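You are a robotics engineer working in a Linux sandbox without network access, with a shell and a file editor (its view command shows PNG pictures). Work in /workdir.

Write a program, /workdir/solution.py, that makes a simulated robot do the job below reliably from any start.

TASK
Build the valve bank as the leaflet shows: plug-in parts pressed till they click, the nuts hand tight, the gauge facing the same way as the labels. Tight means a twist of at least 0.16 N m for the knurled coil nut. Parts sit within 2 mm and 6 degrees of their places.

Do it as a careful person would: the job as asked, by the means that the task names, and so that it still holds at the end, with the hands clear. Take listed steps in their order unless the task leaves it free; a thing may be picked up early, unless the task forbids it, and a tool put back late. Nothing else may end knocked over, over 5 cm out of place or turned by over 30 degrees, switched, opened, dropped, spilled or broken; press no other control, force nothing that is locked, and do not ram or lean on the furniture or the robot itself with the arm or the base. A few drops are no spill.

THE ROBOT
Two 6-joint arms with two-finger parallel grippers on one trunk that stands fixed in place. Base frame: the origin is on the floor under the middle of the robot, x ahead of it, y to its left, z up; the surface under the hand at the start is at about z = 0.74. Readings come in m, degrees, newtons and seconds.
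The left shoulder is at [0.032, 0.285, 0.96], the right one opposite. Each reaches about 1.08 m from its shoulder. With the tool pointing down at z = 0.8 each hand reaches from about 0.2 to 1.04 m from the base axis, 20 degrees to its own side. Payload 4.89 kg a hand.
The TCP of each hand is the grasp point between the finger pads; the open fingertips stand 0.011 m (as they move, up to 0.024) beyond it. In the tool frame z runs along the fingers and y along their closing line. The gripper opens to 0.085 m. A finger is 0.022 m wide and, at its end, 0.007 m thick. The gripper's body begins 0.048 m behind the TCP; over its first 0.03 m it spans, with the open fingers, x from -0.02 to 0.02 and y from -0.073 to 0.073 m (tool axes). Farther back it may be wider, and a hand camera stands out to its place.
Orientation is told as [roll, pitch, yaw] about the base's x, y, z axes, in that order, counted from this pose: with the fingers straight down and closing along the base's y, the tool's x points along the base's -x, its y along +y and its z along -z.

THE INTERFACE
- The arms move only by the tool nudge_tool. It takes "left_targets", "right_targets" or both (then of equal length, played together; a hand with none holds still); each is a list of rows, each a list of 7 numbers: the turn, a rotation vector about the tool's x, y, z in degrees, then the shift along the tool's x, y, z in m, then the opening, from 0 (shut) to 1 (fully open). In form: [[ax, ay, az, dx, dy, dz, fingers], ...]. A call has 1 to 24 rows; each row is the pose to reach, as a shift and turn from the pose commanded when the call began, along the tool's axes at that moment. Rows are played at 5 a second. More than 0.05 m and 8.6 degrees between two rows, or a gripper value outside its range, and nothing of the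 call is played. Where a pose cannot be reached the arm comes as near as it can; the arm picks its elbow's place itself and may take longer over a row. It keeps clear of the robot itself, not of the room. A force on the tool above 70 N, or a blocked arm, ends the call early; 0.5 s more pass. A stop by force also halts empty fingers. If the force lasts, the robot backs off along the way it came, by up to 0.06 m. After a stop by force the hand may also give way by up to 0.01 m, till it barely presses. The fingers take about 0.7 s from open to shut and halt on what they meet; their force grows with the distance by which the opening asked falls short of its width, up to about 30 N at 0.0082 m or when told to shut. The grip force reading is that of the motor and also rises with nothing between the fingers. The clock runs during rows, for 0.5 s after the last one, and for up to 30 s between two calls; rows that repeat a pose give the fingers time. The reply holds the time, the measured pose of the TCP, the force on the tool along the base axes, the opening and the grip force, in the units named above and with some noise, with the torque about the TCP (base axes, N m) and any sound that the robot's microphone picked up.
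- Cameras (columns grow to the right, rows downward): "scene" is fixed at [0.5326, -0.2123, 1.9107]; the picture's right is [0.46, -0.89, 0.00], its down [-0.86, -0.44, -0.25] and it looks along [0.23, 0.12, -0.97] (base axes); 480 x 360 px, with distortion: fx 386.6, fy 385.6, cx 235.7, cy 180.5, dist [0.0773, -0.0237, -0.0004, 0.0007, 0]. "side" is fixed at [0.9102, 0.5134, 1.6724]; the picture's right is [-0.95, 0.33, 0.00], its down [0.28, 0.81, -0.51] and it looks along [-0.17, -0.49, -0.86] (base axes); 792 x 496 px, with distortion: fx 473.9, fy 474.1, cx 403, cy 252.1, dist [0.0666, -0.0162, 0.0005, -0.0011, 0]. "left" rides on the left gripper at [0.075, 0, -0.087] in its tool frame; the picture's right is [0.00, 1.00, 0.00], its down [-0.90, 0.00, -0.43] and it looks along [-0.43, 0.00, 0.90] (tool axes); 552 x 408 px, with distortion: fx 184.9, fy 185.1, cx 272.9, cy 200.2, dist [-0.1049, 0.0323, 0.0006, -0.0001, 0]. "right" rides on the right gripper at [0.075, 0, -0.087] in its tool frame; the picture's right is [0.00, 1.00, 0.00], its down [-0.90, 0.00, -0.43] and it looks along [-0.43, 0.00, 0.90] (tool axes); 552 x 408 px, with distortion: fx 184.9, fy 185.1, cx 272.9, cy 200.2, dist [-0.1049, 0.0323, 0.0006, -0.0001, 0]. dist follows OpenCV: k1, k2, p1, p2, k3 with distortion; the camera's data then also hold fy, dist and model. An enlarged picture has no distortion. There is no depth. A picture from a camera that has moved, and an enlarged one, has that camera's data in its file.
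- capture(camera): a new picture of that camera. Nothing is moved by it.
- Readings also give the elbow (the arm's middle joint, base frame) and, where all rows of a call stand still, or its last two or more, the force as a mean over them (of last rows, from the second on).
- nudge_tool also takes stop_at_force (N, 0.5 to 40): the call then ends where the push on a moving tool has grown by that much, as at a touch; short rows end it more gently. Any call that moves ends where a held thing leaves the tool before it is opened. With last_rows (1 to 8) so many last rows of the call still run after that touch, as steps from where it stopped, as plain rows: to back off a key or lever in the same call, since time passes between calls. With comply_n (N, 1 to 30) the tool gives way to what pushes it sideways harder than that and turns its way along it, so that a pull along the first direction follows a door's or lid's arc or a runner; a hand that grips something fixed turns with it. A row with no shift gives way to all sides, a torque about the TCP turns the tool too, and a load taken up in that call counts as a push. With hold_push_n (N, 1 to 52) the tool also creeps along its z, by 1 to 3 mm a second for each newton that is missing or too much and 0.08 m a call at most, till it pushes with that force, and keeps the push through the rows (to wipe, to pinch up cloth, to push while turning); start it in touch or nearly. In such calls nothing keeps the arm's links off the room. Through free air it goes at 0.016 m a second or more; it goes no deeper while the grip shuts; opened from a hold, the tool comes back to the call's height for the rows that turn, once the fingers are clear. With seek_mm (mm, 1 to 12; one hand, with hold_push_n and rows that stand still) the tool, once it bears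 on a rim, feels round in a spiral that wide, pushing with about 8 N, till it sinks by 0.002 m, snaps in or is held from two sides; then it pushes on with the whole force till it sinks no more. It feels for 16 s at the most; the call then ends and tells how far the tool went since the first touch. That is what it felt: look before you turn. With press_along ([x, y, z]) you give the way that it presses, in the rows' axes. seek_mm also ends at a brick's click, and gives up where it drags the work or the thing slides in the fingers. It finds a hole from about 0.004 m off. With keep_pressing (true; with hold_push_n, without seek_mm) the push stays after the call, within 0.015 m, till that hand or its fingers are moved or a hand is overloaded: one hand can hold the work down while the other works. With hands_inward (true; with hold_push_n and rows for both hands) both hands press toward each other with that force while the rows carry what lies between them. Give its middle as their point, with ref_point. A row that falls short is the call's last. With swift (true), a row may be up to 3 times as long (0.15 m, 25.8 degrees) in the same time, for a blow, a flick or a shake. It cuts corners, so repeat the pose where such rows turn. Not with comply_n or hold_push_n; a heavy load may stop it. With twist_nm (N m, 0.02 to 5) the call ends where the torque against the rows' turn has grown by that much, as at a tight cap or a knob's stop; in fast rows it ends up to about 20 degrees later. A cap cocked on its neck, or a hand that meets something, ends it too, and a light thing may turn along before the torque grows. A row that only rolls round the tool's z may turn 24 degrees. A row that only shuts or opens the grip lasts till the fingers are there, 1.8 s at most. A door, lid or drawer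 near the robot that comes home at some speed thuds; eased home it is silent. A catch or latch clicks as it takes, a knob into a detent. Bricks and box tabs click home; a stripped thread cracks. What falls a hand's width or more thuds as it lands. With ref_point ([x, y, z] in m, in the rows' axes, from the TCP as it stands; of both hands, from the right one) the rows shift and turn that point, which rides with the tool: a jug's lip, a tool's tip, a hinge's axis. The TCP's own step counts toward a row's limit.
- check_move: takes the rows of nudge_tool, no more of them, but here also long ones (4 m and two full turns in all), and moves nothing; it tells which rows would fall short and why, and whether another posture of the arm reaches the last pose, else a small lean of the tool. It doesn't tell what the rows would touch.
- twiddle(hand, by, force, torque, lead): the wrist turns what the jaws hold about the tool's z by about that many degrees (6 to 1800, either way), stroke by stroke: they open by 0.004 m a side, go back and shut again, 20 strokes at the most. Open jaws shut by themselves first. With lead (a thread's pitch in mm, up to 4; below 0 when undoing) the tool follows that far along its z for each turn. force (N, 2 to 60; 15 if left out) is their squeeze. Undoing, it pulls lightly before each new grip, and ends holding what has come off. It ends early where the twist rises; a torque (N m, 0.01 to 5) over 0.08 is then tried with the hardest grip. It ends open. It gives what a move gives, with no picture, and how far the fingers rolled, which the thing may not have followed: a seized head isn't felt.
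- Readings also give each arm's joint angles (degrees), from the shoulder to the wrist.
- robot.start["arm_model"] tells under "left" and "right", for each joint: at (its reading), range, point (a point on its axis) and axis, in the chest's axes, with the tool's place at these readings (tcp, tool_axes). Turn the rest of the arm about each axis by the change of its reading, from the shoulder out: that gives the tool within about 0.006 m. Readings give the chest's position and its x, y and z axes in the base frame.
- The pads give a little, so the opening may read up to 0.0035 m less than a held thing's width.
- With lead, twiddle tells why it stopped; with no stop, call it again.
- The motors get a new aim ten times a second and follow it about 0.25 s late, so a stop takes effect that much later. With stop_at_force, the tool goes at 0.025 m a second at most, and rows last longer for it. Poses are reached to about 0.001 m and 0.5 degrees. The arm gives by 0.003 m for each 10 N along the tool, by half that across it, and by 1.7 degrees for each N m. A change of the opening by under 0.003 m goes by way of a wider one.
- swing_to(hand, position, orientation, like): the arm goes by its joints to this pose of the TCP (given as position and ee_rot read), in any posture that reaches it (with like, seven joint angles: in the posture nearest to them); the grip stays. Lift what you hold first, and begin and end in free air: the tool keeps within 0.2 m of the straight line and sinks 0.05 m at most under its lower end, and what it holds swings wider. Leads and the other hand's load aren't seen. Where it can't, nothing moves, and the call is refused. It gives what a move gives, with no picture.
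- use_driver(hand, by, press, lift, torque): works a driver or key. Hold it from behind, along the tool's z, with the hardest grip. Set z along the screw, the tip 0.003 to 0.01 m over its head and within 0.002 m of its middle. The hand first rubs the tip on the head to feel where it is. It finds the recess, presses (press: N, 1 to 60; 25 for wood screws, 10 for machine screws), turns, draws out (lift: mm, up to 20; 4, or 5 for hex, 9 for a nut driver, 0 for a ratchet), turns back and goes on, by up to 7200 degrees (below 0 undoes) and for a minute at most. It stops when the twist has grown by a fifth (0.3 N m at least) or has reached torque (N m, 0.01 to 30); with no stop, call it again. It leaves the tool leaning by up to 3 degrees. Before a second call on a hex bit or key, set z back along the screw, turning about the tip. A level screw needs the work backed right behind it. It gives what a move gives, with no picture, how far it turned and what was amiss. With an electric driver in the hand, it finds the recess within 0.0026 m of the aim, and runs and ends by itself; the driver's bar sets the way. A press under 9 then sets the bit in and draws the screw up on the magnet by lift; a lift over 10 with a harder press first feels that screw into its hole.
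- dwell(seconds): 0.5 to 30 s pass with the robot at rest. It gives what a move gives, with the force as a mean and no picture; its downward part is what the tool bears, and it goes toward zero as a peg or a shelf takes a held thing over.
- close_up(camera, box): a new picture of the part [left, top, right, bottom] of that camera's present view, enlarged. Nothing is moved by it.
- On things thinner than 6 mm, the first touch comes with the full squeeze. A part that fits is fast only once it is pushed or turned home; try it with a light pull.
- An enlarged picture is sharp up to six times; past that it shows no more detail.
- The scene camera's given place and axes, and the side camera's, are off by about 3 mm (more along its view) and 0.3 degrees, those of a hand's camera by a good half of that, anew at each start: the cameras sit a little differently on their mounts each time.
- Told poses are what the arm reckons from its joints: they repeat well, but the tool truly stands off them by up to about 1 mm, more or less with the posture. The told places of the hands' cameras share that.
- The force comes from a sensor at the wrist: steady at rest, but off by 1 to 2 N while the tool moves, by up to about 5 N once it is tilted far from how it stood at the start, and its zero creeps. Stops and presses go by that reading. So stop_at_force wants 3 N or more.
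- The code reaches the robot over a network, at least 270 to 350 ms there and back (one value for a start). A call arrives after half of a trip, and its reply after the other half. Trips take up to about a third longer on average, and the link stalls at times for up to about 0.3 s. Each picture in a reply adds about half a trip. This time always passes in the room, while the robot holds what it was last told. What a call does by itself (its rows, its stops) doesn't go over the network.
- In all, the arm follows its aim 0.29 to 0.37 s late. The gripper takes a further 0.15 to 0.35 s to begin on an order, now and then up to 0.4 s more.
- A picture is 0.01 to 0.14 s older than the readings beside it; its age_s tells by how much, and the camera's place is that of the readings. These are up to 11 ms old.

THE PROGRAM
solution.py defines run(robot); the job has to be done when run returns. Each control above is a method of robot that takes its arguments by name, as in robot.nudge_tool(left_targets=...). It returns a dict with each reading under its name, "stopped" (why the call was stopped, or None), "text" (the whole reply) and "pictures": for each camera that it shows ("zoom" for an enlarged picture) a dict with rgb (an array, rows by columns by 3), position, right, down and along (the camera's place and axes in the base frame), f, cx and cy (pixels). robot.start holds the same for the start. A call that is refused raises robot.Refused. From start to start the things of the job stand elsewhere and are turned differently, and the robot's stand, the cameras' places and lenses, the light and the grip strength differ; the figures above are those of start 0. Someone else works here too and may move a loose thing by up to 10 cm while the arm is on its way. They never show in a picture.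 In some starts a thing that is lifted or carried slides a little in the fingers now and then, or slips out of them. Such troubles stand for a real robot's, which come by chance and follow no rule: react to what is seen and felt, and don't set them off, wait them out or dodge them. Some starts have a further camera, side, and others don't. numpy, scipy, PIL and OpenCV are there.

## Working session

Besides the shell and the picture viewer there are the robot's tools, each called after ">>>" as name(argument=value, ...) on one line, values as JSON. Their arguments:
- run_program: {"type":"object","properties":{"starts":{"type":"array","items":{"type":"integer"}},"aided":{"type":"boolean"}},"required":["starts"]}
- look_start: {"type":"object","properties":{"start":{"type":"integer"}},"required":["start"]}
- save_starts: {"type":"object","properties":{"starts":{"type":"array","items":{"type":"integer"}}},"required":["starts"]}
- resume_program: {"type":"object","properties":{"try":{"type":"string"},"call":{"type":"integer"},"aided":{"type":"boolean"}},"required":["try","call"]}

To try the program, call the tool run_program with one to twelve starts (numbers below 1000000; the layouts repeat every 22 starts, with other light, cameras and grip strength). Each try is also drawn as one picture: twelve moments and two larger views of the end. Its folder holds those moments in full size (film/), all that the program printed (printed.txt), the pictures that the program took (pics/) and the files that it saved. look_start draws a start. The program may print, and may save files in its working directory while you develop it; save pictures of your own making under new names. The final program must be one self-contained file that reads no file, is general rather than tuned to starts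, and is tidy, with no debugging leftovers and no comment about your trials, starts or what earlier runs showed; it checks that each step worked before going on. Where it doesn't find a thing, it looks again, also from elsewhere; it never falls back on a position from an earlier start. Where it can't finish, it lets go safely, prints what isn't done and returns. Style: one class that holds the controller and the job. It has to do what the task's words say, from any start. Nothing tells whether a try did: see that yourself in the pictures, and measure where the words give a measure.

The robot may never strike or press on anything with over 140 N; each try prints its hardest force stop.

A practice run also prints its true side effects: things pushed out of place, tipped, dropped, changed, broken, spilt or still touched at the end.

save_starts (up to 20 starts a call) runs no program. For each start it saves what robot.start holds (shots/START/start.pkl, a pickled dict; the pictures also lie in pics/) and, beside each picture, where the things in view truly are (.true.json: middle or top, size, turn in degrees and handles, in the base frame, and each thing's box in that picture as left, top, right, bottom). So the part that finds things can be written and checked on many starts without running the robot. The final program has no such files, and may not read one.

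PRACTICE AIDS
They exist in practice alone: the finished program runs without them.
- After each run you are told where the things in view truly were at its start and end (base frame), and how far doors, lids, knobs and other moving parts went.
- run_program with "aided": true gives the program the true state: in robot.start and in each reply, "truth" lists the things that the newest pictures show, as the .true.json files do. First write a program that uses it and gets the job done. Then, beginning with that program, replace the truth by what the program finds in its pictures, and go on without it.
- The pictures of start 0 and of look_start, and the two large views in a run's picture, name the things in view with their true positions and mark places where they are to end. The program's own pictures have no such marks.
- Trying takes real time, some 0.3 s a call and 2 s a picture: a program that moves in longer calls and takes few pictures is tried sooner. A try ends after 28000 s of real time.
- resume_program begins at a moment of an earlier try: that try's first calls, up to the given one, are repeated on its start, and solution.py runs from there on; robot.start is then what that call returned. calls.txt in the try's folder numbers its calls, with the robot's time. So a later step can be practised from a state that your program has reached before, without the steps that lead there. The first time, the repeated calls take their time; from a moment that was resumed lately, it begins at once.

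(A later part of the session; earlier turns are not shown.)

```bash
cd /workdir && cat src/f_plan.py
```

```text
# ---------------------------------------------------------------- keeping clear of things

Trouble = RuntimeError
MAP_CORNER, MAP_SIZE = np.array([0.4, -1.0]), np.array([1000, 1750])
FITS = [Record(room=9, slack=6 * MM, cost=0), Record(room=5, slack=5 * MM, cost=0.15),
        Record(room=3, slack=3.5 * MM, cost=0.45), Record(room=1, slack=2 * MM, cost=1.3)]
TRAVEL_ROOM, ARM_RADIUS = 15, 45
GATE, HOVER = 0.02, 0.045
ROW_SHIFT, ROW_TURN = 0.04, 8


def cells(points):
    return np.clip(np.round((points[..., :2] - MAP_CORNER) / MM).astype(int), 0, MAP_SIZE - 1)


def height_maps(things):
    """For each margin in mm, the height in each 1 mm cell of the (shape, pose) things widened by that margin."""
    heights = np.full(MAP_SIZE, TABLE, np.float32)
    for form, pose in things:
        extra = 8 * MM if form is LEAFLET else 0
        for corners, planes in zip(form.corners, form.planes):
            corners, planes = carry(pose, corners), planes @ inverse(pose)
            low, high = cells(corners.min(0) - extra), cells(corners.max(0) + extra) + 1
            places = np.mgrid[low[0]:high[0], low[1]:high[1]].transpose(1, 2, 0) * MM + MAP_CORNER
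            rise = np.where(np.abs(planes[:, 2]) < 1e-4, 1e-4, planes[:, 2])
            levels = (extra - places @ planes[:, :2].T - planes[:, 3]) / rise
            top, window = levels[..., rise > 0].min(-1), heights[low[0]:high[0], low[1]:high[1]]
            np.maximum(window, top, out=window, where=top >= levels[..., rise < 0].max(-1))
    maps, reached = {0: heights}, 0
    for room in sorted([tier.room for tier in FITS] + [TRAVEL_ROOM, ARM_RADIUS]):
        outline = cv2.MORPH_RECT if room == ARM_RADIUS else cv2.MORPH_ELLIPSE
        maps[room] = cv2.dilate(maps[reached], cv2.getStructuringElement(outline, (2 * (room - reached) + 1,) * 2))
        reached = room
    return maps


def height_over(heights, points):
    return points[..., 2] - heights[tuple(np.moveaxis(cells(points), -1, 0))]


@lru_cache(maxsize=None)
def gripper_points(gap_mm):
    form = gripper(gap_mm)
    return np.vstack([form.hull, form.points[::2], form.skin])


def arm_clear(maps, hand, pose):
    arm = posture(hand, pose)
    forearm_end = arm.knuckle + WRIST_ASIDE * arm.outer
    links = [(arm.wrist + 0.04 * pose[:3, 2], arm.wrist - 0.03 * pose[:3, 2]), (arm.wrist, arm.knuckle - 0.03 * arm.outward),
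             (arm.knuckle, forearm_end + 0.03 * arm.outer), (forearm_end, arm.elbow)]
    return height_over(maps[ARM_RADIUS], np.vstack([np.linspace(a, b, 8) for a, b in links])).min() > (ARM_RADIUS + 10) * MM


def hand_clear(maps, pose, gap, room):
    """Whether the gripper has that much room beside it, and beneath all but its fingers."""
    points = gripper_points(round(gap / MM))
    beneath = np.where(points[:, 2] > tip_reach(gap) - 0.03, 0, room * MM)
    return (height_over(maps[room], carry(pose, points)) > beneath).all()


def gate(pose):
    """The tool's pose once it has left this one by the steepest way up that runs along the finger pads."""
    return moved(pose, GATE * unit(Z - pose[2, 1] * pose[:3, 1]))


def hover(pose):
    return moved(gate(pose), (HOVER - GATE) * Z)


def best_fit(maps, hand, poses, width):
    """The roomiest of the FITS with which the fingers can open at all these tool poses and leave the first."""
    poses = [*poses, gate(poses[0])]
    if all(arm_clear(maps, hand, pose) for pose in poses):
        for tier in FITS:
            if all(hand_clear(maps, pose, gap, tier.room) for pose in poses for gap in (width + 2 * tier.slack, width)):
                return tier
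    return None


def easiest(maps, options, width):
    """Of several lists of tool poses, the one that a hand can best take: that hand, the poses and the fingers' slack."""
    def strain(option):
        arm = posture(option[0], np.array(option[1]))
        return angle_of(-option[1][0][2, 2]) / 20 + np.mean(np.maximum(1 - arm.bend / 25, 0) + np.abs(arm.roll) / 900)

    for hand, poses in sorted(product(SIDES, options), key=strain):
        if reachable(hand, np.array([*poses, hover(poses[0])])).all():
            if tier := best_fit(maps, hand, poses[::3] + poses[-1:], width):
                return hand, poses, tier.slack
    raise Trouble("no hand has room there")


def widest_stroke(maps, seat):
    """The hand, the tool poses and the fingers' slack for the best stroke that turns a nut at this seat."""
    for span in (176, 128, 88, 48):
        strokes = [[seat @ turn(Z, middle + span / 2 - angle) @ grip.pose for angle in range(0, span + 1, ROW_TURN)]
                   for grip in nut_grips([Y], LEANS[:5]) for middle in range(-60, 61, 15)]
        with suppress(Trouble):
            return easiest(maps, strokes, NUT_WIDTH)
    raise Trouble("no hand has room to turn the nut")


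def straight(a, b, step=ROW_SHIFT, degrees=ROW_TURN):
    """The poses after a on the straight way to b."""
    count = int(max(length((b - a)[:3, 3]) / step, length(rotation_between(a, b)) / degrees)) + 1
    return [blend(a, b, share) for share in np.arange(1, count + 1) / count]


def glide(hand, a, b):
    """Like straight, but the way round that the arm's last joint allows."""
    rolls = posture(hand, np.array([a, b])).roll

    def poses(count):
        return [with_roll(hand, frame(Y, (a + (b - a) * share)[:3, 2], (a + (b - a) * share)[:3, 3]),
                          np.interp(share, (0, 1), rolls)) for share in np.linspace(0, 1, count + 1)]

    rough = poses(8)
    turning = max(length(rotation_between(*pair)) for pair in zip(rough, rough[1:])) * 8
    return poses(int(max(length((b - a)[:3, 3]) / ROW_SHIFT, turning / ROW_TURN) * 1.05) + 1)[1:]


def route(maps, hand, start, goal, gap, load=np.zeros((0, 3))):
    """A free way for the tool: up, across over all loose things and down. load holds points of what it carries."""
    points = np.vstack([gripper_points(round(gap / MM)), load])
    lowest = TABLE + (0.08 if length((goal - start)[:2, 3]) > 0.03 else 0)

    def via(end, level, inward):
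        return moved(end, Z * max(level - carry(end, points)[:, 2].min(), 0) - inward * posture(hand, end).ahead)

    def free(poses, room, beneath):
        return reachable(hand, np.array(poses), 7).all() and all(
            height_over(maps[room], carry(pose, points)).min() > beneath and arm_clear(maps, hand, pose) for pose in poses)

    @lru_cache(maxsize=None)
    def leaves(number, level, inward):
        end = (start, goal)[number]
        above = via(end, level, inward)
        return free([above], TRAVEL_ROOM, 0.01) and (not inward or free(straight(end, above, 5 * MM), 3, 0))

    pulls = (0, 0.02, 0.05, 0.1, 0.2)
    for level, first, second in sorted(product(lowest + np.arange(0, 0.25, 0.015), pulls, pulls), key=sum):
        if leaves(0, level, first) and leaves(1, level, second):
            a, b = via(start, level, first), via(goal, level, second)
            across = glide(hand, a, b)
            if free(across + [blend(p, q, 0.5) for p, q in zip([a] + across, across)], TRAVEL_ROOM, 0.01):
                return [*straight(start, a), a, *across, b, *straight(b, goal)]
    return None


# ---------------------------------------------------------------- planning a part's way to its place

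def margins(mask):
    """How far each cell of a map lies within the mask."""
    return cv2.distanceTransform(np.uint8(mask), cv2.DIST_L2, 3) * MM


def free_places(maps, area):
    """A few places within the area's corners with room to set a part down, those that both arms reach first."""
    inside = cv2.fillConvexPoly(np.zeros(MAP_SIZE, np.uint8), cv2.convexHull(cells(area)[:, ::-1].astype(np.int32)), 1)
    room, inland = margins(maps[0] < TABLE + MM)[::10, ::10], margins(inside)[::10, ::10]
    places = np.indices(room.shape).transpose(1, 2, 0) * 0.01 + MAP_CORNER
    left, right = (np.maximum(length(places - SHOULDER[:2] * [1, side]) - 0.85, 0) for side in SIDES.values())
    merit = np.minimum(room, 0.08) + np.minimum(inland, 0.05) - right - left / 2
    merit[(room < 0.045) | (inland == 0)] = -np.inf
    chosen = []
    while len(chosen) < 5 and np.isfinite(merit.max()):
        chosen.append(places[np.unravel_index(merit.argmax(), merit.shape)])
        merit[length(places - chosen[-1]) < 0.08] = -np.inf
    return [np.array([*place, TABLE]) for place in chosen]


def stop_at(pose, cost=0, seat=False, tumbled=False):
    """A pose in which a part is taken or let go."""
    return Record(pose=pose, cost=cost, seat=seat, tumbled=tumbled)


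def stopovers(part, places, hole=None):
    """The poses in which a part may be set down on its way: on a steady side, else as it lies now.

    The gauge may also stand loosely in its hole.
    """
    shunned = {"gasket": [1], "coil": [0], "nut": [0], "silencer": [1, 0.5], "coupling": [1, 0.5, 1], "gauge": [0]}
    rests = [(*rest, cost, False) for rest, cost in zip(KINDS[part.kind].rests, shunned.get(part.kind, [0, 0.3, 0.3]))]
    if all(part.pose[2, :3] @ down > -0.99 for down, *_ in rests):
        rests.append((-part.pose[2, :3], 360, 1.5, True))
    stops = [stop_at(resting(SHAPES[part.kind], down, place, yaw), cost + 0.03 * number, tumbled=tumbled)
             for down, period, cost, tumbled in rests for number, place in enumerate(places) for yaw in range(0, period, 20)]
    if part.kind == "gauge" and hole is not None:
        stops += [stop_at(hole @ shift(z=5 * MM) @ turn(Z, yaw), 0.6, tumbled=True) for yaw in range(15, 360, 15)]
    return stops


def seatings(kind, seat):
    """The poses in which a part may be let go at its seat."""
    lift = {"gasket": 2 * MM, "nut": 8 * MM}.get(kind, 0)
    return [stop_at(seat @ shift(z=lift) @ turn(Z, yaw), seat=True) for yaw in range(0, 360, KINDS[kind].symmetry)]


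def flipped(kind, pose):
    return pose @ shift(*SHAPES[kind].middle) @ turn(X, 180) @ shift(*-SHAPES[kind].middle)


def likenesses(part):
    """The poses that the part could equally be said to have. A round one gets a grip that closes on a level."""
    poses = [part.pose, flipped(part.kind, part.pose)] if KINDS[part.kind].reversible else [part.pose]
    if abs(part.pose[2, 2]) < 0.99 and KINDS[part.kind].symmetry < 90:
        poses = [pose @ turn(Z, wrap(np.degrees(np.arctan2(pose[2, 1], pose[2, 0])), 15)) for pose in poses]
    return poses


def stands_at(part, seat):
    """The pose that a loose part has when pressed home, if it stands where it begins to go onto this seat."""
    kind = KINDS[part.kind]
    for pose in likenesses(part):
        local = inverse(seat) @ pose
        yaw = wrap(heading(local[:3, 0]), kind.symmetry)
        if (length(local[:2, 3]) < 3 * MM and abs(local[2, 3]) < kind.entry + 2.5 * MM and local[2, 2] > 0.96
                and (kind.symmetry < 90 or abs(yaw) < 4)):
            return seat @ turn(Z, yaw * (kind.symmetry < 90))
    return None


def stroke(kind, stop):
    """The poses that the part takes in the fingers at this stop: a nut is given its first turn on the stem."""
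    return [stop.pose @ turn(Z, -angle) for angle in ((0, 30, 60, 90) if stop.seat and kind == "nut" else (0,))]


def grip_costs(maps, kind, choices, stop, hand, tool, failures):
    """How much each grip is to be shunned at a stop, if the fingertips have room there at all."""
    tools = np.array(stroke(kind, stop))[:, None] @ choices.poses
    tips = choices.tips @ stop.pose[:3, :3].T + stop.pose[:3, 3]
    tilt, slope = angle_of(-tools[0, :, 2, 2]), np.abs(tools[0, :, 2, 1]) * (not stop.seat)
    index = np.flatnonzero((tilt < 58) & (slope < 0.66) & (height_over(maps[1], tips).min(1) > 0))
    tools, tilt, slope = tools[:, index], tilt[index], slope[index]
    both = np.concatenate([tools, shift(z=HOVER + stop.seat * KINDS[kind].entry / 2) @ tools[:1]])
    arm, turns, places = posture(hand, both), tools[0, :, :3, :3], tools[0, :, :3, 3]
    costs = stop.cost + choices.costs[index] / 2 + (tilt / 45) ** 2 * (1 if stop.seat else 0.5)
    costs += np.maximum(1 - arm.bend.min(0) / 32, 0) + 0.1 * (arm.roll[0] / 90) ** 2 + 0.2 * (arm.lean[0] / 45) ** 2
    costs += (slope > 0.22) * (0.3 + 2 * slope)
    if tool is not None:
        costs += 0.001 * angle_of(turns[:, :, 1] @ tool[:3, 1]) + 0.1 * (length(places - tool[:3, 3]) > 0.08)
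    for pose in (pose for other, pose in failures if other == hand):
        alike = (turns * pose[:3, :3]).sum((1, 2)) > 1 + 2 * np.cos(np.radians(18))
        costs += 0.35 * alike * (length((places - pose[:3, 3])[:, :2]) < 0.04)
    everywhere = np.full(len(choices.poses), np.inf, np.float32)
    everywhere[index] = np.where(reachable(hand, both).all(0), costs, np.inf)
    return everywhere


@lru_cache(maxsize=None)
def grip_choices(kind, spare):
    """The grips for a kind of part, with their poses, costs and fingertip corners as arrays."""
    ways = [*KINDS[kind].grips, *(spare_grips(kind) if spare else ())]
    tips = [carry(grip.pose, box((-0.011, 0.011), np.outer((-1, 1), grip.width / 2 + np.array([2, 9]) * MM).ravel(),
                                 [tip_reach(grip.width + 4 * MM)])) for grip in ways]
    return Record(grips=ways, poses=np.array([grip.pose for grip in ways]), tips=np.array(tips),
                  costs=np.array([grip.cost for grip in ways]))


def cheapest_moves(costs, starts, goals):
    """The cheapest way from one of the first so many stops to one of the last so many, in up to four moves.

    costs tells for each stop what each hold costs there. Returns the way's cost and its (stop, hold, stop) moves.
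    """
    reached, layers = np.where(np.arange(len(costs)) < starts, 0, np.inf).astype(np.float32), []
    while len(layers) < 4 and min((total for _, _, total in layers), default=np.inf) > reached.min() + 1:
        holding = reached[:, None] + costs
        arriving = holding.min(0) + costs + 1
        reached = arriving.min(1)
        layers.append((holding, arriving, reached[-goals:].min()))
    last = int(np.argmin([total for _, _, total in layers] or [0]))
    if not layers or np.isinf(layers[last][2]):
        return np.inf, []
    target, moves = len(costs) - goals + layers[last][1][-goals:].min(1).argmin(), []
    for holding, arriving, _ in layers[last::-1]:
        hold = arriving[target].argmin()
        moves.insert(0, (holding[:, hold].argmin(), hold, target))
        target = moves[0][0]
    return layers[last][2], moves


def plan(maps, part, goals, between, tools, failures=(), spare=False):
    """The first move on the best way that brings a part to one of the goals, by way of the stops between if need be.

    Grips are tested in full against the things around only once they lie on the best way. tools holds each hand's
    pose, failures the hands and tool poses with which something has gone wrong.
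    """
    starts, form = [stop_at(pose) for pose in likenesses(part)], SHAPES[part.kind]
    stops, choices, fits = starts + between + goals, grip_choices(part.kind, spare), {}
    holds = list(product(SIDES, choices.grips))
    costs = np.array([np.concatenate([
        grip_costs(maps, part.kind, choices, stop, hand, tools[hand] if number < len(starts) else None, failures)
        for hand in SIDES]) for number, stop in enumerate(stops)])

    def passes(stop, hold):
        if (stop, hold) in fits:
            return True
        hand, grip = holds[hold]
        poses = [pose @ grip.pose for pose in stroke(part.kind, stops[stop])]
        fits[stop, hold] = best_fit(maps, hand, poses, grip.width)
        costs[stop, hold] += fits[stop, hold].cost if fits[stop, hold] else np.inf
        return False

    for _ in range(2000):
        cost, moves = cheapest_moves(costs, len(starts), len(goals))
        if not moves:
            return None
        if not all([passes(stop, hold) for source, hold, target in moves for stop in (source, target)]):
            continue
        source, hold, target = moves[0]
        hand, grip = holds[hold]
        ends = hover(stops[source].pose @ grip.pose), moved(stops[target].pose @ grip.pose, HOVER * Z)
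        if route(maps, hand, *ends, grip.width, carry(inverse(grip.pose), form.skin)):
            return Record(part=part, hand=hand, grip=grip, source=stops[source].pose, target=stops[target], cost=cost,
                          taking=fits[source, hold].slack, leaving=fits[target, hold].slack, moves=len(moves))
        costs[target, hold] = np.inf
    return None


def presses(maps, part):
    """The tool poses with room in which shut fingertips press on a part's top, a little toward the more open side."""
    form = SHAPES[part.kind]
    skin = carry(part.pose, form.skin)
    top = skin[skin[:, 2] > skin[:, 2].max() - 2 * MM]
    room, around, touches = margins(maps[0] < top[:, 2].max()), circle(3 * MM, 0.5 * MM, sides=8), set()
    for aside in (0 * X, X, -X, Y, -Y):
        near = top[length(top - top.mean(0) - form.radius / 2 * aside).argmin()] + around
        touches.add(tuple(max(near, key=lambda point: room[tuple(cells(point))])))
    leaning = [turn(axis, lean) @ shift(*(edge * MM * np.clip(lean / 20, -1, 1) - tip_reach(0) * Z))
               for axis, edge in ((Y, 9 * X), (X, -7 * Y)) for lean in range(-66, 67, 11)]
    poses = [frame(toward(yaw), -Z, touch) @ lean for touch in sorted(touches) for yaw in range(0, 360, 15) for lean in leaning]
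    return [pose for pose in poses if hand_clear(maps, pose, 4 * MM, 1) and any(reachable(hand, hover(pose)) for hand in SIDES)]


def plan_drag(things, part, tried):
    """How shut fingertips can draw a part by its top to where it has more room: the hand, the tool poses and the way.

    tried holds the (place, way) of earlier drags, which are not repeated.
    """
    form, maps = SHAPES[part.kind], height_maps(things)
    middle, starts = carry(part.pose, form.middle), presses(maps, part)
    room, hollow = margins(maps[0] < TABLE + MM), margins(maps[0] < middle[2] + 0.012)

    def merit(way):
        cell = tuple(cells(middle + way))
        return min(room[cell], 0.05) + min(hollow[cell], 0.06) - 0.5 * max(middle[0] + way[0], 0.8) - 0.1 * length(way)

    def free(way):
        return all(overlap((form, moved(part.pose, way * share + MM * Z)), other) < 1.5 * MM
                   for share in np.arange(1, 0, -6 * MM / length(way)) for other in things)

    ways = [distance * toward(angle) for distance in (0.015, 0.03, 0.05, 0.07) for angle in range(0, 360, 15)]
    for way in sorted(ways, key=merit, reverse=True):
        if all(length(middle - place) > 0.01 or unit(way) @ unit(other) < 0.8 for place, other in tried) and free(way):
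            steps = np.linspace(0, 1, int(length(way) / (4 * MM)))
            with suppress(Trouble):
                return *easiest(maps, [[moved(pose, way * step) for step in steps] for pose in starts], 0)[:2], way
    return None
```

```bash
cd /workdir && cat src/b_shapes.py src/c_kinds.py && cat hooks.py chaos.py res.py mk.sh t13.py lg.sh
```

```text
# ---------------------------------------------------------------- the things of the job

STEM = ("brass", lathe((2.9, 0), (3.9, 1.2), (3.9, 11)))
STATIONS = {"red": 87, "blue": 29, "green": -29, "dark": -87}
PORTS = [(22, -148), (-22, -148), (-24, 146), (18, 146)]
PINS = [(-14, 0), (14, 0)]


def manifold_shape():
    pins = [(x, y) for x, _ in PINS for y in STATIONS.values()]
    labels = [(colour, box((-43.5, -36.5), (y - 17, y + 17), (0, 0.1))) for colour, y in STATIONS.items()]
    plates = [(colour, box((-45.1, -45), (y - 20, y + 20), (-19.5, -6.7))) for colour, y in STATIONS.items()]
    return shape(("metal", slab(45, 180, -26, 0, 4, 0.9)), *labels, *plates,
                 *[("brass", lathe((3.9, 0), (3.9, 9.5), (2.6, 11), x=x, y=y, sides=24)) for x, y in pins],
                 marks=[circle(1.85, 11, x, y, 16) for x, y in pins], bores=PORTS, spacing=1.5)


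def valve_shape(colour):
    fittings = [("brass", along_x(lathe((6.3, side * a), (6.3, side * b), sides=6)[:, [1, 0, 2]], 15))
                for side in (-1, 1) for a, b in ((26, 29), (32.5, 36))]
    return shape((colour, slab(26, 15, 0, 26, 2, 0.6)), ("metal", lathe((5, 26), (5, 55))),
                 ("metal", lathe((4, 55), (4, 65.5), (2.8, 67))), *fittings, bores=PINS)


TABLE = 0.74
MANIFOLD = manifold_shape()
RACK = shape(("wood", slab(35, 110, 0, 8)),
             *[("wood", box((-27, 27), (y - 8, y + 8), (8, 17))) for y in (-84, -28, 28, 84)], spacing=2)
RACK.weights[RACK.points[:, 2] > 8.01 * MM] = 1e-6  # The gaskets cover its ribs.
HOLDER = shape(("wood", slab(65, 90, 0, 18, 3)), spacing=2)
LEAFLET = shape(("white", np.array([(x, y, z) for y in (-210, 210) for x, z in ((0, 0), (160, 0), (160, 268))])),
                spacing=4)
SHAPES = {
    "gasket": shape(("orange", slab(27, 16, 0, 3, 4)), bores=PINS,
                    marks=[circle(4.63, z, x, sides=24)[::way] for x, _ in PINS for z, way in ((3, 1), (0, -1))]),
    **{colour + " valve": valve_shape(colour) for colour in ("red", "blue", "green")},
    "blanking block": shape(("dark", slab(26, 15, 0, 16, 2, 0.6)), bores=PINS,
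                            marks=[circle(radius, z, x, sides=16)[::way] for x, _ in PINS
                                   for radius, z, way in ((3, 16, 1), (4.6, 0, -1))]),
    "coil": shape(("dark", lathe((15, 0), (16, 1), (16, 8.5))), ("metal", lathe((16.15, 8.5), (16.15, 21))),
                  ("dark", lathe((16, 21), (16, 29), (15, 30))), bores=[(0, 0)]),
    "nut": shape(("yellow", lathe((12.55, 0), (13.15, 0.6), (13.15, 11.4), (12.55, 12))), bores=[(0, 0)],
                 marks=[circle(5.4, 12), circle(5.4, 0)[::-1]]),
    "silencer": shape(STEM, ("brass", lathe((9.1, 11), (9.1, 18), sides=6)),
                      ("orange", lathe((7.45, 18), (7.45, 30.2), (5.1, 42), (4.1, 43)))),
    "coupling": shape(STEM, ("brass", lathe((9.3, 11), (9.3, 19.7), sides=6)), ("metal", lathe((7.15, 19.7), (7.15, 32))),
                      ("red", lathe((7, 32), (7, 35.7))), marks=[circle(3.1, 35.7)]),
    "gauge": shape(STEM, ("brass", lathe((7, 11), (7, 22), sides=6)),
                   ("dark", along_x(lathe((19.1, -8.1), (20.9, -6.6), (20.9, 13), (20.3, 13.7)), 42)),
                   ("white", along_x(lathe((18.6, -8.3), (18.6, -8.1)), 42))),
}


# ---------------------------------------------------------------- how the parts lie and how they are held

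def grips(closings, width, point, reach, leans, cost=0, aside=0, approach=-Z, sink=0):
    """Ways to hold a part, as tool poses in its frame.

    The fingers close along one of the closings on the point and reach so far beyond it. They come along the approach,
    leaning about the closing line; a leaning finger's lower corner is moved aside, toward the point. With sink, they
    go so much deeper if they can, till they brush what the part lies on.
    """
    made = []
    for closing, lean in product([way * closing for closing in closings for way in (1, -1)],
                                 sorted({way * lean for lean in leans for way in (1, -1)})):
        centre = frame(closing, approach if abs(closing @ approach) < 0.9 else X, point * MM) @ turn(Y, lean)
        offset = shift(aside * MM * np.clip(lean / 20, -1, 1), 0, reach * MM - tip_reach(width * MM))
        made.append(Record(pose=centre @ offset, centre=centre, width=width * MM, cost=cost, sink=sink * MM))
    return made


def spare_grips(kind):
    """Grips from all sides on each span of a part, for when it lies so that the usual ones won't do."""
    points = np.vstack([SHAPES[kind].skin, SHAPES[kind].points])
    for (closings, width, point), aside in product(KINDS[kind].spans, (0, 4, -4, 7, -7)):
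        for grip in grips(closings, width, point, 4.5, LEANS_ALL_ROUND, 1.5 + abs(aside) / 7, aside):
            x, y, z = carry(inverse(grip.pose), points).T
            grip.width = 2 * np.abs(y[(np.abs(x) < 0.012) & (z < tip_reach(grip.width) + MM)]).max()
            if grip.width < (width + 4.5) * MM:
                yield grip


def squared(pose, grip):
    """A part's pose in the tool frame once the closing fingers have centred it and set it square between them."""
    centre = inverse(grip.pose) @ grip.centre
    error = inverse(centre) @ pose @ grip.centre
    kept = shift(error[0, 3], 0, error[2, 3]) @ turn(Y, rotation_between(np.eye(4), error)[1])
    return centre @ kept @ inverse(grip.centre)


def gasket_grips():
    """The fingers reach a little past a gasket's underside or, where it lies on something, go down till they brush that."""
    made = []
    for closing, width, point, cost in [(Y, 32, 0 * X, 0), (X, 54, 0 * X, 0.4), (Y, 32, 15 * X, 0.6), (Y, 32, -15 * X, 0.6),
                                        (X, 54, 9 * Y, 0.8), (X, 54, -9 * Y, 0.8)]:
        made += grips([closing], width, point + 4.1 * Z, 5.1, LEANS, cost, 5.9)
        for lean in LEANS[:5]:
            corner = toward(lean) @ (5.1, 11 - 5.9 * min(lean / 20, 1), 0)
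            made += grips([closing], width, point + (corner + 0.6) * Z, 5.1, [lean], cost + 1.5 + lean / 20, 5.9,
                          sink=corner - 3.9)
    return made


def block_grips():
    spans = [(Y, 30, 0 * X, 0), (X, 52, 0 * X, 0), (Y, 30, 17 * X, 1), (Y, 30, -17 * X, 1),
             (X, 52, 9 * Y, 1), (X, 52, -9 * Y, 1)]
    return [grip for closing, width, point, cost in spans
            for grip in grips([closing], width, point + 9 * Z, 5, LEANS + (135, 180), cost, 6)]


def valve_grips():
    return (grips([Y], 30, 19 * Z, 7, LEANS) + grips([Y], 30, 22 * Z, 6, LEANS[:3], 0.15)
            + grips([Y], 30, 13 * Z, 7, (90,), 0.5) + grips([X], 72, 15 * Z, 6, LEANS + (90,), 1)
            + grips(ROUND, 10, 45 * Z, 6, LEANS, 1))


def stem_grips(width, height):
    return (grips(ROUND, width, height * Z, 7, LEANS[:3]) + grips(ROUND, width, height * Z, 5, LEANS[3:5])
            + grips(ROUND, width, (height + 1) * Z, 4, LEANS[5:], 0.3)
            + grips(ROUND, width, (height + 2) * Z, 4.5, (36, 45, 135), 0.4, -6.5)
            + grips(ROUND, width, (height + 3.5) * Z, 4.5, (90,), 0.6))


def gauge_grips():
    diameters = [turn(X, slope)[:3, 1] for slope in (0, 15, -15, 25, -25, 35, -35)]
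    return (grips(diameters, 41.8, DIAL, 5, (0, 12, 24, 36, 45, 54), approach=X)
            + grips(diameters, 41.8, DIAL, 5, (0, 24, 36, 45, 54), approach=-X)
            + grips([X], 21.8, DIAL, 8, LEANS + (65, 90))
            + grips([Z], 62.9, 31.4 * Z, 6, (0, 12, 24, 36, 45), 0.5, approach=X))


def nut_grips(closings, leans):
    return grips(closings, NUT_WIDTH / MM, 7.5 * Z, 4.5, leans, aside=6.5)


def kind_of_part(paints, rests, symmetry, entry, top, ways, spans, clicks=True, reversible=False):
    """What the job needs to know of a kind of part.

    rests: each side on which it may lie, with the angle after which it looks the same again as it turns on the bench.
    symmetry: that angle at its seat. entry: how high above its seat it begins to go on. top: the height of its top
    and the opening of the fingers that press on it. ways: its usual grips. spans: the closings, width and point of
    each place where the fingers can close on it. A reversible part fits either way up.
    """
    return Record(paints=paints, rests=rests, symmetry=symmetry, entry=entry * MM, top=top, grips=ways, spans=spans,
                  clicks=clicks, reversible=reversible)


ROUND = [toward(angle) for angle in range(0, 180, 15)]
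LEANS = (0, 6, 12, 20, 28, 36, 45, 54)
LEANS_ALL_ROUND = (0, 12, 24, 36, 45, 54, 66, 78, 90, 102, 114, 126, 135, 144, 156, 168, 180)
STANDS, FLAT, LIES = (-Z, 1), (-Z, 180), (Y, 360)
NUT_WIDTH, DIAL = 26 * MM, 2.8 * X + 42 * Z
KINDS = {
    "gasket": kind_of_part(["orange"], [FLAT], 180, 11, (3, 16), gasket_grips(), [], clicks=False, reversible=True),
    **{colour + " valve": kind_of_part(
        [colour], [FLAT, LIES], 180, 8, (26, 14), valve_grips(),
        [([X], 72, 15 * Z), (ROUND[::2], 10, 45 * Z), *[([Y], 30, x * X + 18 * Z) for x in (-16, 0, 16)],
         *[([Z], 26, x * X + 13 * Z) for x in (-19, 19)]]) for colour in ("red", "blue", "green")},
    "blanking block": kind_of_part(
        ["dark"], [FLAT, LIES, (X, 360)], 180, 8, (16, 0), block_grips(),
        [*[([X], 52, y * Y + 8 * Z) for y in (-7, 0, 7)],
         *[([closing], width, x * X + 8 * Z) for closing, width in ((Y, 30), (Z, 16)) for x in (-16, 0, 16)]]),
    "coil": kind_of_part(
        ["dark"], [STANDS, LIES], 15, 41, (30, 14), grips(ROUND, 32, 18 * Z, 7, LEANS),
        [(ROUND, 32, 20 * Z), ([Z], 30, 15 * Z)], clicks=False, reversible=True),
    "nut": kind_of_part(
        ["yellow"], [STANDS, LIES], 15, 11, (12, 8), nut_grips(ROUND, LEANS),
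        [(ROUND, 26, 8.5 * Z), ([Z], 12, 6 * Z)], clicks=False, reversible=True),
    "silencer": kind_of_part(
        ["orange"], [STANDS, LIES], 60, 11, (43, 0), stem_grips(14.9, 27), [(ROUND, 14.9, 28 * Z), ([Z], 43, 21.5 * Z)]),
    "coupling": kind_of_part(
        ["red"], [STANDS, LIES, (Z, 1)], 60, 11, (35.7, 0), stem_grips(14.7, 28.5),
        [(ROUND, 14.7, 29.5 * Z), (ROUND[::2], 16.1, 17.5 * Z), ([Z], 35.7, 17.85 * Z)]),
    "gauge": kind_of_part(
        ["white", "dark"], [(X, 360), (-X, 360), ((0, 0.91, -0.42), 360), ((0, -0.91, -0.42), 360)], 360, 11, (62.9, 0),
        gauge_grips(), [([X], 21.8, DIAL), ([turn(X, slope)[:3, 1] for slope in range(-45, 46, 15)], 41.8, DIAL),
                        ([Z], 62.9, 31.4 * Z)]),
}
STEPS = [(kind, shift(x * MM, y * MM, z * MM) @ turn(Z, yaw)) for kinds, places, z, yaw in [
    (["gasket"] * 4, [(0, y) for y in STATIONS.values()], 0, 0),
    (["red valve", "blue valve", "green valve", "blanking block"], [(0, y) for y in STATIONS.values()], 3, 0),
    (["coil"] * 3, [(0, y) for y in STATIONS.values()], 29, 0),
    (["nut"] * 3, [(0, y) for y in STATIONS.values()], 59, 0),
    (["silencer", "silencer", "coupling"], PORTS[:3], -11, 30),
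    (["gauge"], PORTS[3:], -11, 0)] for kind, (x, y) in zip(kinds, places)]


def topmost(step):
    """The steps up to this one whose parts lie on top and can pass a push on to a latch, the nearest to it first."""
    tops = {tuple(seat[:2, 3]): number for number, (kind, seat) in enumerate(STEPS[:step + 1]) if kind != "gasket"}
    return sorted(tops.values(), key=lambda number: length((STEPS[number][1] - STEPS[step][1])[:2, 3]))

# ======== development hooks
import pickle,time,traceback,sys,os
np.set_printoptions(precision=1,suppress=True,linewidth=200)
NAMES={id(v):k for k,v in SHAPES.items()}; NAMES.update({id(MANIFOLD):'manifold',id(RACK):'rack',id(HOLDER):'holder',id(LEAFLET):'leaflet'}); FITLOG=open('fits.pkl','wb')
LOG=open('log.txt','w'); DEV=Record(n=0,calls=0,last=None,chaos=0,drops=Counter(),t0=time.time())
def log(*a): print(*a,file=LOG,flush=True)
def draw(view,form,pose,s=1.5,im=None):
    if im is None: im=cv2.resize(view.rgb[:,:,::-1],None,fx=s,fy=s,interpolation=cv2.INTER_CUBIC)
    for u in model_edges(view,form,pose)[1]: cv2.circle(im,(int(round(((u[0]+.5)*s-.5)*16)),int(round(((u[1]+.5)*s-.5)*16))),10,(0,255,255),-1,cv2.LINE_AA,4)
    return im
def hook(name):
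    def deco(f):
        old=getattr(Assembler,name); setattr(Assembler,name,lambda s,*a,**k:f(old,s,*a,**k)); return f
    return deco
def callers(n):
    f=sys._getframe(2); who=[]
    while f and len(who)<n:
        if f.f_code.co_name[0] not in '_<' and f.f_code.co_name not in('play','call','best_of'): who.append(f.f_code.co_name)
        f=f.f_back
    return who
def dump(s,name,**more):
    state={k:v for k,v in vars(s).items() if k not in('robot','lenses','fixtures','reading')}
    state['reading']={k:v for k,v in s.reading.items() if k!='pictures'}
    state['fixtures']=[(NAMES[id(f)],p) for f,p in s.fixtures]
    state['lenses']={h:{k:(v if k!='rgb' else np.zeros(v.shape[:2]+(0,))) for k,v in L.items()} for h,L in s.lenses.items()}
    pickle.dump({**state,**more},open('%s%04d.pkl'%(name,DEV.calls),'wb'))
@hook('call')
def _(old,s,control,**k):
    old(s,control,**k); DEV.calls+=1; r=s.reading; h=s.hand
    log('  #%d %.0fs'%(DEV.calls,r['time']),'<'.join(callers(3)),h[0],np.array(r[h+'_position'])*1000,np.array(r[h+'_ee_rot']),'F',np.array(r[h+'_wrist_force']),'Tz',r[h+'_ft_torque'][2],'gap %.1f'%(r[h+'_finger_gap']*1000),r[h+'_gripper_force'],r.get('heard') or '',(r['stopped'] or '')[:110])
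@hook('look')
def _(old,s,*a):
    v=old(s,*a); DEV.calls+=1; v.n=DEV.calls; v.gap=s.sense('finger_gap'); return v
_fit=fit
def fit(views,form,pose,spread,axes=np.eye(4),reaches=(10,6,4,3,2,2)):
    T,q=_fit(views,form,pose,spread,axes,reaches)
    if len(views)==1 and not hasattr(views[0],'paint') and hasattr(views[0],'n'):
        v=views[0]; name=NAMES.get(id(form),'pads'); key=(v.n,name)
        if DEV.last is None or DEV.last[0]!=key:
            pickle.dump(dict(n=v.n,name=name,pose=v.pose,tool=v.tool,focal=v.focal,centre=v.centre,gap=v.gap,hand=v.hand,who=callers(5),
                blockers=[(NAMES.get(id(f),'gripper'),p) for f,p in v.blockers],start=pose,spread=spread,axes=axes,reaches=reaches,got=T,share=q),FITLOG); FITLOG.flush()
        if DEV.last is None or DEV.last[0]!=key or q>DEV.last[1]:
            DEV.last=(key,q)
            if name not in('manifold','pads') or q<0.7: cv2.imwrite('o%04d_%s.jpg'%(v.n,name.replace(' ','')),draw(v,form,T))
            log('    fit#%d'%v.n,name,'%.2f'%q,T[:3,3]*1000,'d',(carry(T,form.middle)-carry(pose,form.middle))*1000,rotation_between(pose,T))
    return T,q
@hook('take')
def _(old,s,m):
    dump(s,'state')
    a,b=m.source@m.grip.pose,m.target.pose@m.grip.pose
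    log('TAKE after #%d'%DEV.calls,m.part.kind+'T'*m.part.tumbled,m.hand,m.source[:3,3]*1000,'->',m.target.pose[:3,3]*1000,'seat' if m.target.seat else 'stop','tilt %.0f>%.0f w%.0f gc%.1f'%(angle_of(-a[2,2]),angle_of(-b[2,2]),m.grip.width*1000,m.grip.cost),'slack',m.taking*1000,m.leaving*1000,'cost %.2f'%m.cost,m.moves)
    return old(s,m)
@hook('make_room')
def _(old,s,p,g):
    dump(s,'state'); log('ROOM #%d'%DEV.calls,p.kind); return old(s,p,g)
@hook('drag')
def _(old,s,p):
    log('DRAG #%d'%DEV.calls,brief(s,p)); n=len(s.drags)
    try: return old(s,p)
    finally: log('DRAGGED',[(w*1000).round() for _,w in s.drags[n:]])
@hook('height_in_seat')
def _(old,s,*a):
    r=old(s,*a); log('HEIGHT',STEPS[a[0]][0],round(r*1000,1),'due',s.clicks_due); return r
@hook('follow_slip')
def _(old,s,*k):
    a=s.load.pose; r=old(s,*k); b=s.load.pose; m=SHAPES[s.load.kind].middle
    if a is not b: log('SLIP',k,s.load.kind,(carry(b,m)-carry(a,m))*1000,rotation_between(a,b))
    return r
@hook('twist_about')
def _(old,s,p):
    r=old(s,p); log('    twist %.3f'%r); return r
@hook('held_fast')
def _(old,s):
    r=old(s); log('FAST',r); return r
def brief(s,p):
    L=inverse(s.manifold)@p.pose; m=SHAPES[p.kind].middle
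    return '%s%s %s up%s m%.2f'%(p.kind,'T'*p.tumbled,(carry(L,m)*1000).round().astype(int).tolist(),L[:3,2].round(2).tolist(),p.merit)
@hook('search')
def _(old,s,views):
    dump(s,'search',views=[dict(n=v.n,pose=v.pose,tool=v.tool,focal=v.focal,centre=v.centre,gap=v.gap,hand=v.hand) for v in views])
    before=list(s.loose); t=time.time(); old(s,views)
    new=[p for p in s.loose if all(q.kind!=p.kind or length((q.pose-p.pose)[:3,3])>0.003 for q in before)]
    log('SEARCH #%d'%DEV.calls,len(views),'views %.0fs'%(time.time()-t),'new:',[brief(s,p) for p in new],'low:',[brief(s,p) for p in s.loose if p.merit<0.55 and all(p is not q for q in new)],'missing',s.missing())
    if len(views)<8:
        ims=[]
        for v in views[:5]:
            im=draw(v,SHAPES['nut'],shift(z=-9),1)
            for p in new: draw(v,SHAPES[p.kind],p.pose,1,im)
            ims.append(im)
        if ims: cv2.imwrite('r%04d.jpg'%DEV.calls,np.hstack(ims))
@hook('withdraw')
def _(old,s):
    log('WITHDRAW'); return old(s)
@hook('complete')
def _(old,s,step):
    log('STEP %d'%(step+1),STEPS[step][0],'#%d real %.0fs'%(DEV.calls,time.time()-DEV.t0)); return old(s,step)
_print=print
def print(*a,**k):
    _print(*a,**k)
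    if not k: _print('TROUBLE #%d'%DEV.calls,*a,file=LOG,flush=True)

# ======== development: injected drops
@hook('play')
def _(old,s,poses,gaps=None,**k):
    if not hasattr(DEV,'rng'): DEV.rng=np.random.default_rng(int(abs(s.robot.start['right_position'][0])*1e4)+int(s.robot.start['pictures']['right']['f']*100))
    if s.load and len(poses)>4 and callers(2)==['travel','bring'] and not DEV.drops[s.fitted]:
        DEV.drops[s.fitted]+=1
        if DEV.rng.random()<CHAOS.get(s.load.kind.split()[-1],0):
            n=len(poses); first=int(np.clip(n*DEV.rng.random()**0.6-1,0,n-3)); last=min(first+3,n)
            log('CHAOS #%d'%DEV.calls,s.load.kind,first,n); w=s.load.grip.width
            old(s,poses[:last],[0]*first+[min(w+0.02,FULL_GAP)]*(last-first))
            old(s,[moved(s.tool(),0.03*Z)]); old(s,[s.tool()],[0]); return None
    return old(s,poses,gaps,**k)
CHAOS=dict(gasket=0.5,valve=0.5,block=0.9,coil=0.5,nut=0.6,silencer=0.6,coupling=0.9,gauge=0.9)
@hook('make_room')
def _(old,s,p,g):
    DEV.drops['room',s.fitted]+=1
    if DEV.drops['room',s.fitted]>5: raise LookupError('no room')
    return old(s,p,g)
@hook('secure')
def _(old,s,step,*a,**k):
    if step in(12,13): s.fitted=step+1
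    else: old(s,step,*a,**k)
@hook('complete')
def _(old,s,step):
    try: old(s,step)
    except LookupError as e:
        print('SKIP',step+1,e)
        if STEPS[step][0].endswith('valve') or STEPS[step][0] in('gasket','coil'): raise
        s.withdraw(); s.fitted=step+1
"""res.py RUN CALL [steps] [name]: builds a solution.py that goes on from a logged state"""
import sys,base64,subprocess
run,n=sys.argv[1],int(sys.argv[2]); steps=int(sys.argv[3]) if len(sys.argv)>3 else 1; name=sys.argv[4] if len(sys.argv)>4 else 'state'
blob=base64.b64encode(open(f'/workdir/runs/{run}/{name}{n:04d}.pkl','rb').read()).decode()
open('/tmp/resume.py','w').write(f"""
import base64
def run(robot):
    d=pickle.loads(base64.b64decode({blob!r})); s=Assembler.__new__(Assembler); s.drags=[]; d.pop('views',0); vars(s).update(d)
    F={{'manifold':MANIFOLD,'rack':RACK,'holder':HOLDER,'leaflet':LEAFLET}}; s.fixtures=[(F[k],p) for k,p in d['fixtures']]
    s.robot=robot; DEV.calls={n}
    try:
        for step in range(s.fitted,min(s.fitted+{steps},18)): s.complete(step)
    except LookupError as e: print('Stopped',e)
    s.withdraw(); s.travel(PARKED[s.hand])
""")
subprocess.run(['./mk.sh','hooks.py','/tmp/resume.py'],check=True)
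#!/bin/sh
# usage: mk.sh [extra files]  (no argument: the final program)
cat src/[a-g]_*.py "$@" > solution.py && python3 -m py_compile solution.py && rm -rf __pycache__
import re,glob
for f in sorted(glob.glob('/workdir/runs/0[12][0-9]_*/log.txt')):
    L=open(f).read().split('\n'); take=None; dropped=False; prev=None
    for l in L:
        if l.startswith('STEP'): dropped=False
        if 'slipped out' in l or l.startswith('ROOM'): dropped=True
        if l.startswith('TAKE'): take=l
        m=re.match(r'\s+#(\d+) \d+s (\S+) [lr] \[([^\]]*)\] \[([^\]]*)\] F \[([^\]]*)\]',l)
        if m:
            p=[float(x) for x in m[3].split()]; r=[float(x) for x in m[4].split()]
            if m[2].startswith('install<') and take and ' nut' in take:
                print(f.split('/')[-2],'#'+m[1],'drop' if dropped else '    ','dz %.1f'%(p[2]-prev[0][2]),'rot',prev[1][:2],re.search(r'#\d+',take)[0],re.search(r'tilt \S+',take)[0])
            prev=(p,r)
#!/bin/sh
# lg.sh run from to : compact log between calls
awk -v a=$2 -v b=$3 '{ if (match($0,/#[0-9]+/)) n=substr($0,RSTART+1,RLENGTH-1)+0; if (n>=a && n<=b) print }' runs/$1/log.txt | awk '/fit#/{k=$1; if(pk!=""&&k!=pk)print pl; pk=k; pl=$0; next} {if(pk!=""){print pl; pk=""} print} END{if(pk!="")print pl}' | sed 's/  */ /g; s/\[ /[/g; s/stopped in row \([0-9]*\) ([a-z ]*): /STOP\1 /; s/the force on the tool changed.*//' | cut -c1-${4:-170}
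```

```bash
cd /workdir && python3 t13.py; ./lg.sh 019_start44 1269 1310 190
```

```text
016_start0 #381      dz -0.3 rot [-0.1, 0.1] #362 tilt 0>0
016_start0 #480      dz -0.2 rot [0.0, 0.1] #466 tilt 0>0
016_start0 #581      dz -0.3 rot [0.0, 0.1] #561 tilt 0>0
016_start12 #302      dz -7.3 rot [-0.1, -0.9] #277 tilt 0>0
016_start12 #339      dz -11.5 rot [-0.1, 0.4] #319 tilt 0>0
016_start12 #370      dz -7.1 rot [0.1, -0.1] #354 tilt 0>0
016_start13 #439 drop dz -0.7 rot [0.0, -0.1] #423 tilt 0>0
016_start13 #549 drop dz -0.3 rot [0.0, 0.3] #518 tilt 0>0
016_start13 #678 drop dz 0.3 rot [0.1, -12.8] #642 tilt 12>12
016_start21 #313      dz -0.3 rot [-0.1, 0.0] #299 tilt 0>0
016_start21 #396      dz -0.1 rot [0.0, 0.3] #382 tilt 0>0
016_start21 #649      dz -0.3 rot [-0.1, -28.1] #627 tilt 28>28
016_start3 #327      dz -0.7 rot [-0.3, -11.8] #310 tilt 12>12
016_start3 #437      dz -0.4 rot [0.0, -11.9] #419 tilt 12>12
016_start3 #539      dz -0.6 rot [0.1, -6.1] #522 tilt 6>6
016_start5 #314 drop dz -0.4 rot [-0.1, -6.0] #295 tilt 6>6
016_start5 #489 drop dz 0.0 rot [-0.1, -15.0] #463 tilt 12>12
016_start5 #529 drop dz -0.3 rot [-0.3, -20.4] #513 tilt 20>20
017_start22 #331      dz -0.4 rot [-0.1, 0.4] #311 tilt 0>0
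017_start22 #418      dz -0.4 rot [0.2, 0.0] #399 tilt 0>0
017_start22 #503      dz -0.5 rot [0.2, -0.2] #487 tilt 0>0
017_start35 #324      dz -0.3 rot [-0.2, -0.1] #307 tilt 0>0
017_start35 #403      dz -0.4 rot [-0.3, 0.3] #389 tilt 0>0
017_start35 #479      dz -0.5 rot [-0.2, -12.3] #464 tilt 12>12
017_start43 #367      dz -1.1 rot [0.1, 0.0] #350 tilt 0>0
017_start43 #447      dz -0.3 rot [0.0, 0.0] #430 tilt 0>0
017_start43 #527      dz -1.2 rot [0.0, -28.1] #512 tilt 28>28
018_start29 #546      dz -0.2 rot [0.3, -0.3] #529 tilt 0>0
018_start29 #665 drop dz -7.8 rot [0.3, -2.0] #647 tilt 0>0
018_start29 #683      dz -0.5 rot [-0.1, 0.1] #667 tilt 0>0
019_start44 #1222 drop dz -0.8 rot [0.1, 0.0] #1206 tilt 0>0
019_start44 #1288 drop dz -8.8 rot [0.1, -10.9] #1269 tilt 21>12
019_start48 #452      dz -0.4 rot [0.0, 0.3] #437 tilt 0>0
019_start49 #536      dz -0.5 rot [0.0, -3.7] #516 tilt 5>6
019_start49 #660 drop dz -0.5 rot [-0.1, -10.4] #645 tilt 9>12
019_start49 #699      dz -1.2 rot [-0.1, 0.3] #679 tilt 0>0
019_start50 #547 drop dz -0.2 rot [0.2, -20.3] #527 tilt 20>20
019_start50 #693 drop dz -0.9 rot [-0.1, -11.6] #671 tilt 12>12
019_start50 #739 drop dz -1.5 rot [0.0, -6.0] #722 tilt 6>6
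019_start52 #487      dz -0.4 rot [0.0, -11.7] #468 tilt 12>12
019_start52 #574      dz -0.3 rot [-0.1, -20.2] #560 tilt 20>20
019_start52 #606      dz -0.3 rot [0.0, -0.2] #591 tilt 0>0
019_start53 #536 drop dz -0.3 rot [-0.3, -6.5] #518 tilt 6>6
019_start53 #621      dz -0.2 rot [-0.1, -19.9] #603 tilt 20>20
021_start48 #663 drop dz -7.5 rot [0.0, -44.0] #645 tilt 23>45
SEARCH #1269 6 views 11s new: ['nutT [-100, 70, -17] up[0.1, 0.53, 0.84] m0.70'] low: [] missing []
TAKE after #1269 nutT right [748.6 -104.2 745.5] -> [849.6 -199.8 835. ] seat tilt 21>12 w26 gc0.0 slack 5.0 6.0 cost 1.58 1
 #1270 2585s travel<use<take l [448.2 579. 1051.6] [0. 0.3 0. ] F [-0.2 0.5 -0.5] Tz -0.03 gap 84.8 0.1 
 #1271 2586s move<settle<travel l [450.4 580.3 1049.9] [0.3 -0.3 0. ] F [-0.5 -0.1 -1.7] Tz -0.01 gap 84.8 0.0 
 #1272 2588s fingers<travel<take r [450.5 -580.1 1049.9] [-0.1 -0.2 -0.1] F [0.2 0.2 0.2] Tz -0.01 gap 35.5 0.0 
 #1273 2594s travel<take<advance r [749.7 -89.9 812.5] [0.2 21. 79.9] F [0.2 0.2 -0.1] Tz -0.02 gap 35.5 0.0 
 #1274 2595s move<settle<travel r [750.9 -89.7 812.8] [0. 20.4 79.8] F [0.5 0.2 0. ] Tz -0.02 gap 35.5 0.1 
 fit#1275 nut 0.79 [748.7 -103.9 746.4] d [-0.1 0.2 1. ] [1.5 -1.4 2.5]
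 #1276 2596s move<settle<take r [749.2 -90.4 814.7] [-1.4 19.1 82.1] F [0.1 0.1 -0.2] Tz 0.0 gap 35.5 0.0 
 #1277 2599s lower<take<advance r [750.2 -89.7 770.3] [-0.9 19. 82.2] F [0.2 -0.1 0. ] Tz 0.0 gap 35.5 0.1 
 fit#1278 nut 0.78 [748.5 -103.8 746.2] d [-0.3 0. -0.1] [0.9 -0.4 0.7]
 #1279 2601s fingers<take<advance r [750.3 -89.7 769.8] [-0.9 19. 82.2] F [0.6 -0.2 0. ] Tz -0.02 gap 26.0 19.0 
 fit#1280 nut 0.94 [748.5 -103.7 746.5] d [0. 0.1 -0.2] [0.2 -0. 0. ]
SLIP (0,) nut [-0.1 0. 0.1] [0. -0.2 -0. ]
 #1281 2604s rise<take<advance r [750.3 -89.6 814.6] [-0.9 19. 82.2] F [0. 0.1 -0.3] Tz -0.01 gap 26.0 20.0 
 #1282 2608s travel<bring<enter r [849.8 -200.4 882.9] [0.2 -10.9 0. ] F [0.6 0.5 -0.1] Tz -0.04 gap 26.0 20.4 
 fit#1283 nut 0.96 [849.3 -200.3 855.5] d [-0. 0. -0.] [0. 0.2 0. ]
 fit#1284 manifold 0.89 [849.6 -170.7 767.8] d [-1. 1.2 -0.2] [0. 0. -0.1]
 #1285 2611s lower<enter<install r [850. -199.4 867.8] [0.1 -10.9 0.1] F [0.7 -0.1 0.2] Tz -0.05 gap 26.0 20.2 
 #1286 2612s move<settle<enter r [850.1 -199.5 867.9] [-0.3 -10.8 0.1] F [0.7 -0.1 0.3] Tz -0.01 gap 26.0 20.0 
 #1287 2614s lower<feel_down<enter r [849.8 -200. 863.1] [0.1 -10.9 -0.5] F [0.6 -0.2 0.5] Tz -0.02 gap 26.0 19.6 
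 #1288 2618s install<advance<complete r [849.6 -200. 854.3] [0.4 -10.8 -90.2] F [-0.7 0.1 2.5] Tz -0.01 gap 26.0 19.6 
 #1289 2619s fingers<let_go<install r [849.3 -200.4 852.9] [0.4 -10.8 -90.3] F [0.4 0.2 0.2] Tz -0.03 gap 38.1 0.0 
 #1290 2621s rise<let_go<install r [849.2 -200.5 897.9] [0.4 -10.8 -90.3] F [0.3 0.2 -0.1] Tz -0.04 gap 38.1 0.1 
STEP 15 silencer #1290 real 2677s
TAKE after #1290 silencer right [794.8 -652.1 740. ] -> [871.7 -318.8 757. ] seat tilt 0>0 w15 gc0.0 slack 6.0 6.0 cost 1.15 1
 #1291 2623s fingers<travel<take r [849.3 -200.5 897.8] [0.4 -10.8 -90.3] F [0.7 -0.2 0. ] Tz -0.03 gap 27.2 0.2 
 #1292 2627s travel<take<advance r [794.5 -651.8 830.7] [-0.1 -0.1 -74.4] F [0.6 0.1 0.2] Tz -0.03 gap 27.2 0.1 
 fit#1293 silencer 0.90 [795.4 -652.3 739.6] d [0.6 -0.2 -0.4] [0. 0. 5.3]
TAKE after #1293 silencer right [795.4 -652.3 740. ] -> [871.7 -318.8 757. ] seat tilt 0>0 w15 gc0.0 slack 6.0 6.0 cost 1.03 1
 #1294 2631s travel<take<advance r [795.3 -652.4 829.5] [-0.2 0. -59.1] F [0.2 0.2 -0.1] Tz -0.01 gap 27.2 0.1 
 fit#1295 silencer 0.89 [795.5 -652.4 739.4] d [0.2 -0.1 -0.6] [0. 0. 2.3]
 #1296 2632s move<settle<take r [795.7 -652.7 828.3] [0.1 0.2 -57. ] F [0.5 0.1 0.2] Tz -0.03 gap 27.2 0.0 
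 #1297 2635s lower<take<advance r [795.7 -652.5 783.8] [-0.2 0. -56.9] F [0.3 0.1 0. ] Tz 0.01 gap 27.2 0.1 
 fit#1298 silencer 0.82 [795.2 -652.3 739.8] d [-0.4 0.1 0.4] [0. 0. 3.9]
 #1299 2637s fingers<take<advance r [795.7 -652.6 784.1] [-0.2 0. -56.9] F [0.4 -0.2 0.2] Tz 0.0 gap 14.8 19.7 
 fit#1300 silencer 0.69 [795. -652.5 739.8] d [-0.1 -0. -0.4] [0. -0.1 0. ]
 #1301 2639s rise<take<advance r [795.4 -652.7 828.3] [-0.2 0.1 -56.9] F [0.4 0. -0.3] Tz -0.04 gap 14.8 19.7 
 #1302 2643s travel<bring<enter r [871.3 -317.6 829.1] [0.1 -0.1 -14.9] F [0.1 0. -0.6] Tz -0.01 gap 14.8 19.7 
 #1303 2644s move<settle<travel r [872.6 -319.6 827.6] [0.1 -0.1 -14.9] F [0. 0. -0.4] Tz -0.04 gap 14.8 19.5 
 fit#1304 silencer 0.82 [872.5 -319.6 783.1] d [0.2 -0.1 -0.3] [-0. -0.1 0. ]
 fit#1305 manifold 1.00 [849.5 -170.3 767.8] d [-0.1 0.6 -0.2] [0. -0. -0.]
 #1306 2647s lower<enter<install r [872.4 -318.2 815.7] [0.1 -0.1 -14.9] F [0.5 -0.2 0.1] Tz -0.03 gap 14.8 20.3 
 #1307 2648s move<settle<enter r [871.1 -318.8 814.7] [-0.4 -0.1 -14.9] F [0.3 0.1 -0.1] Tz -0.03 gap 14.8 19.9 
 #1308 2649s move<settle<enter r [872.5 -318.3 814.6] [0.1 0.4 -14.9] F [0.4 -0.2 -0.2] Tz -0.02 gap 14.8 20.2 
 #1309 2651s move<settle<enter r [872.3 -318.2 815.5] [0.1 -0.1 -14.9] F [0.3 0.2 -0.3] Tz -0.03 gap 14.8 19.4 
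 #1310 2654s lower<feel_down<enter r [872.2 -318.6 802.2] [0.1 -0.1 -14.9] F [-0.2 0. 2.5] Tz -0.02 gap 14.8 20.3 
```

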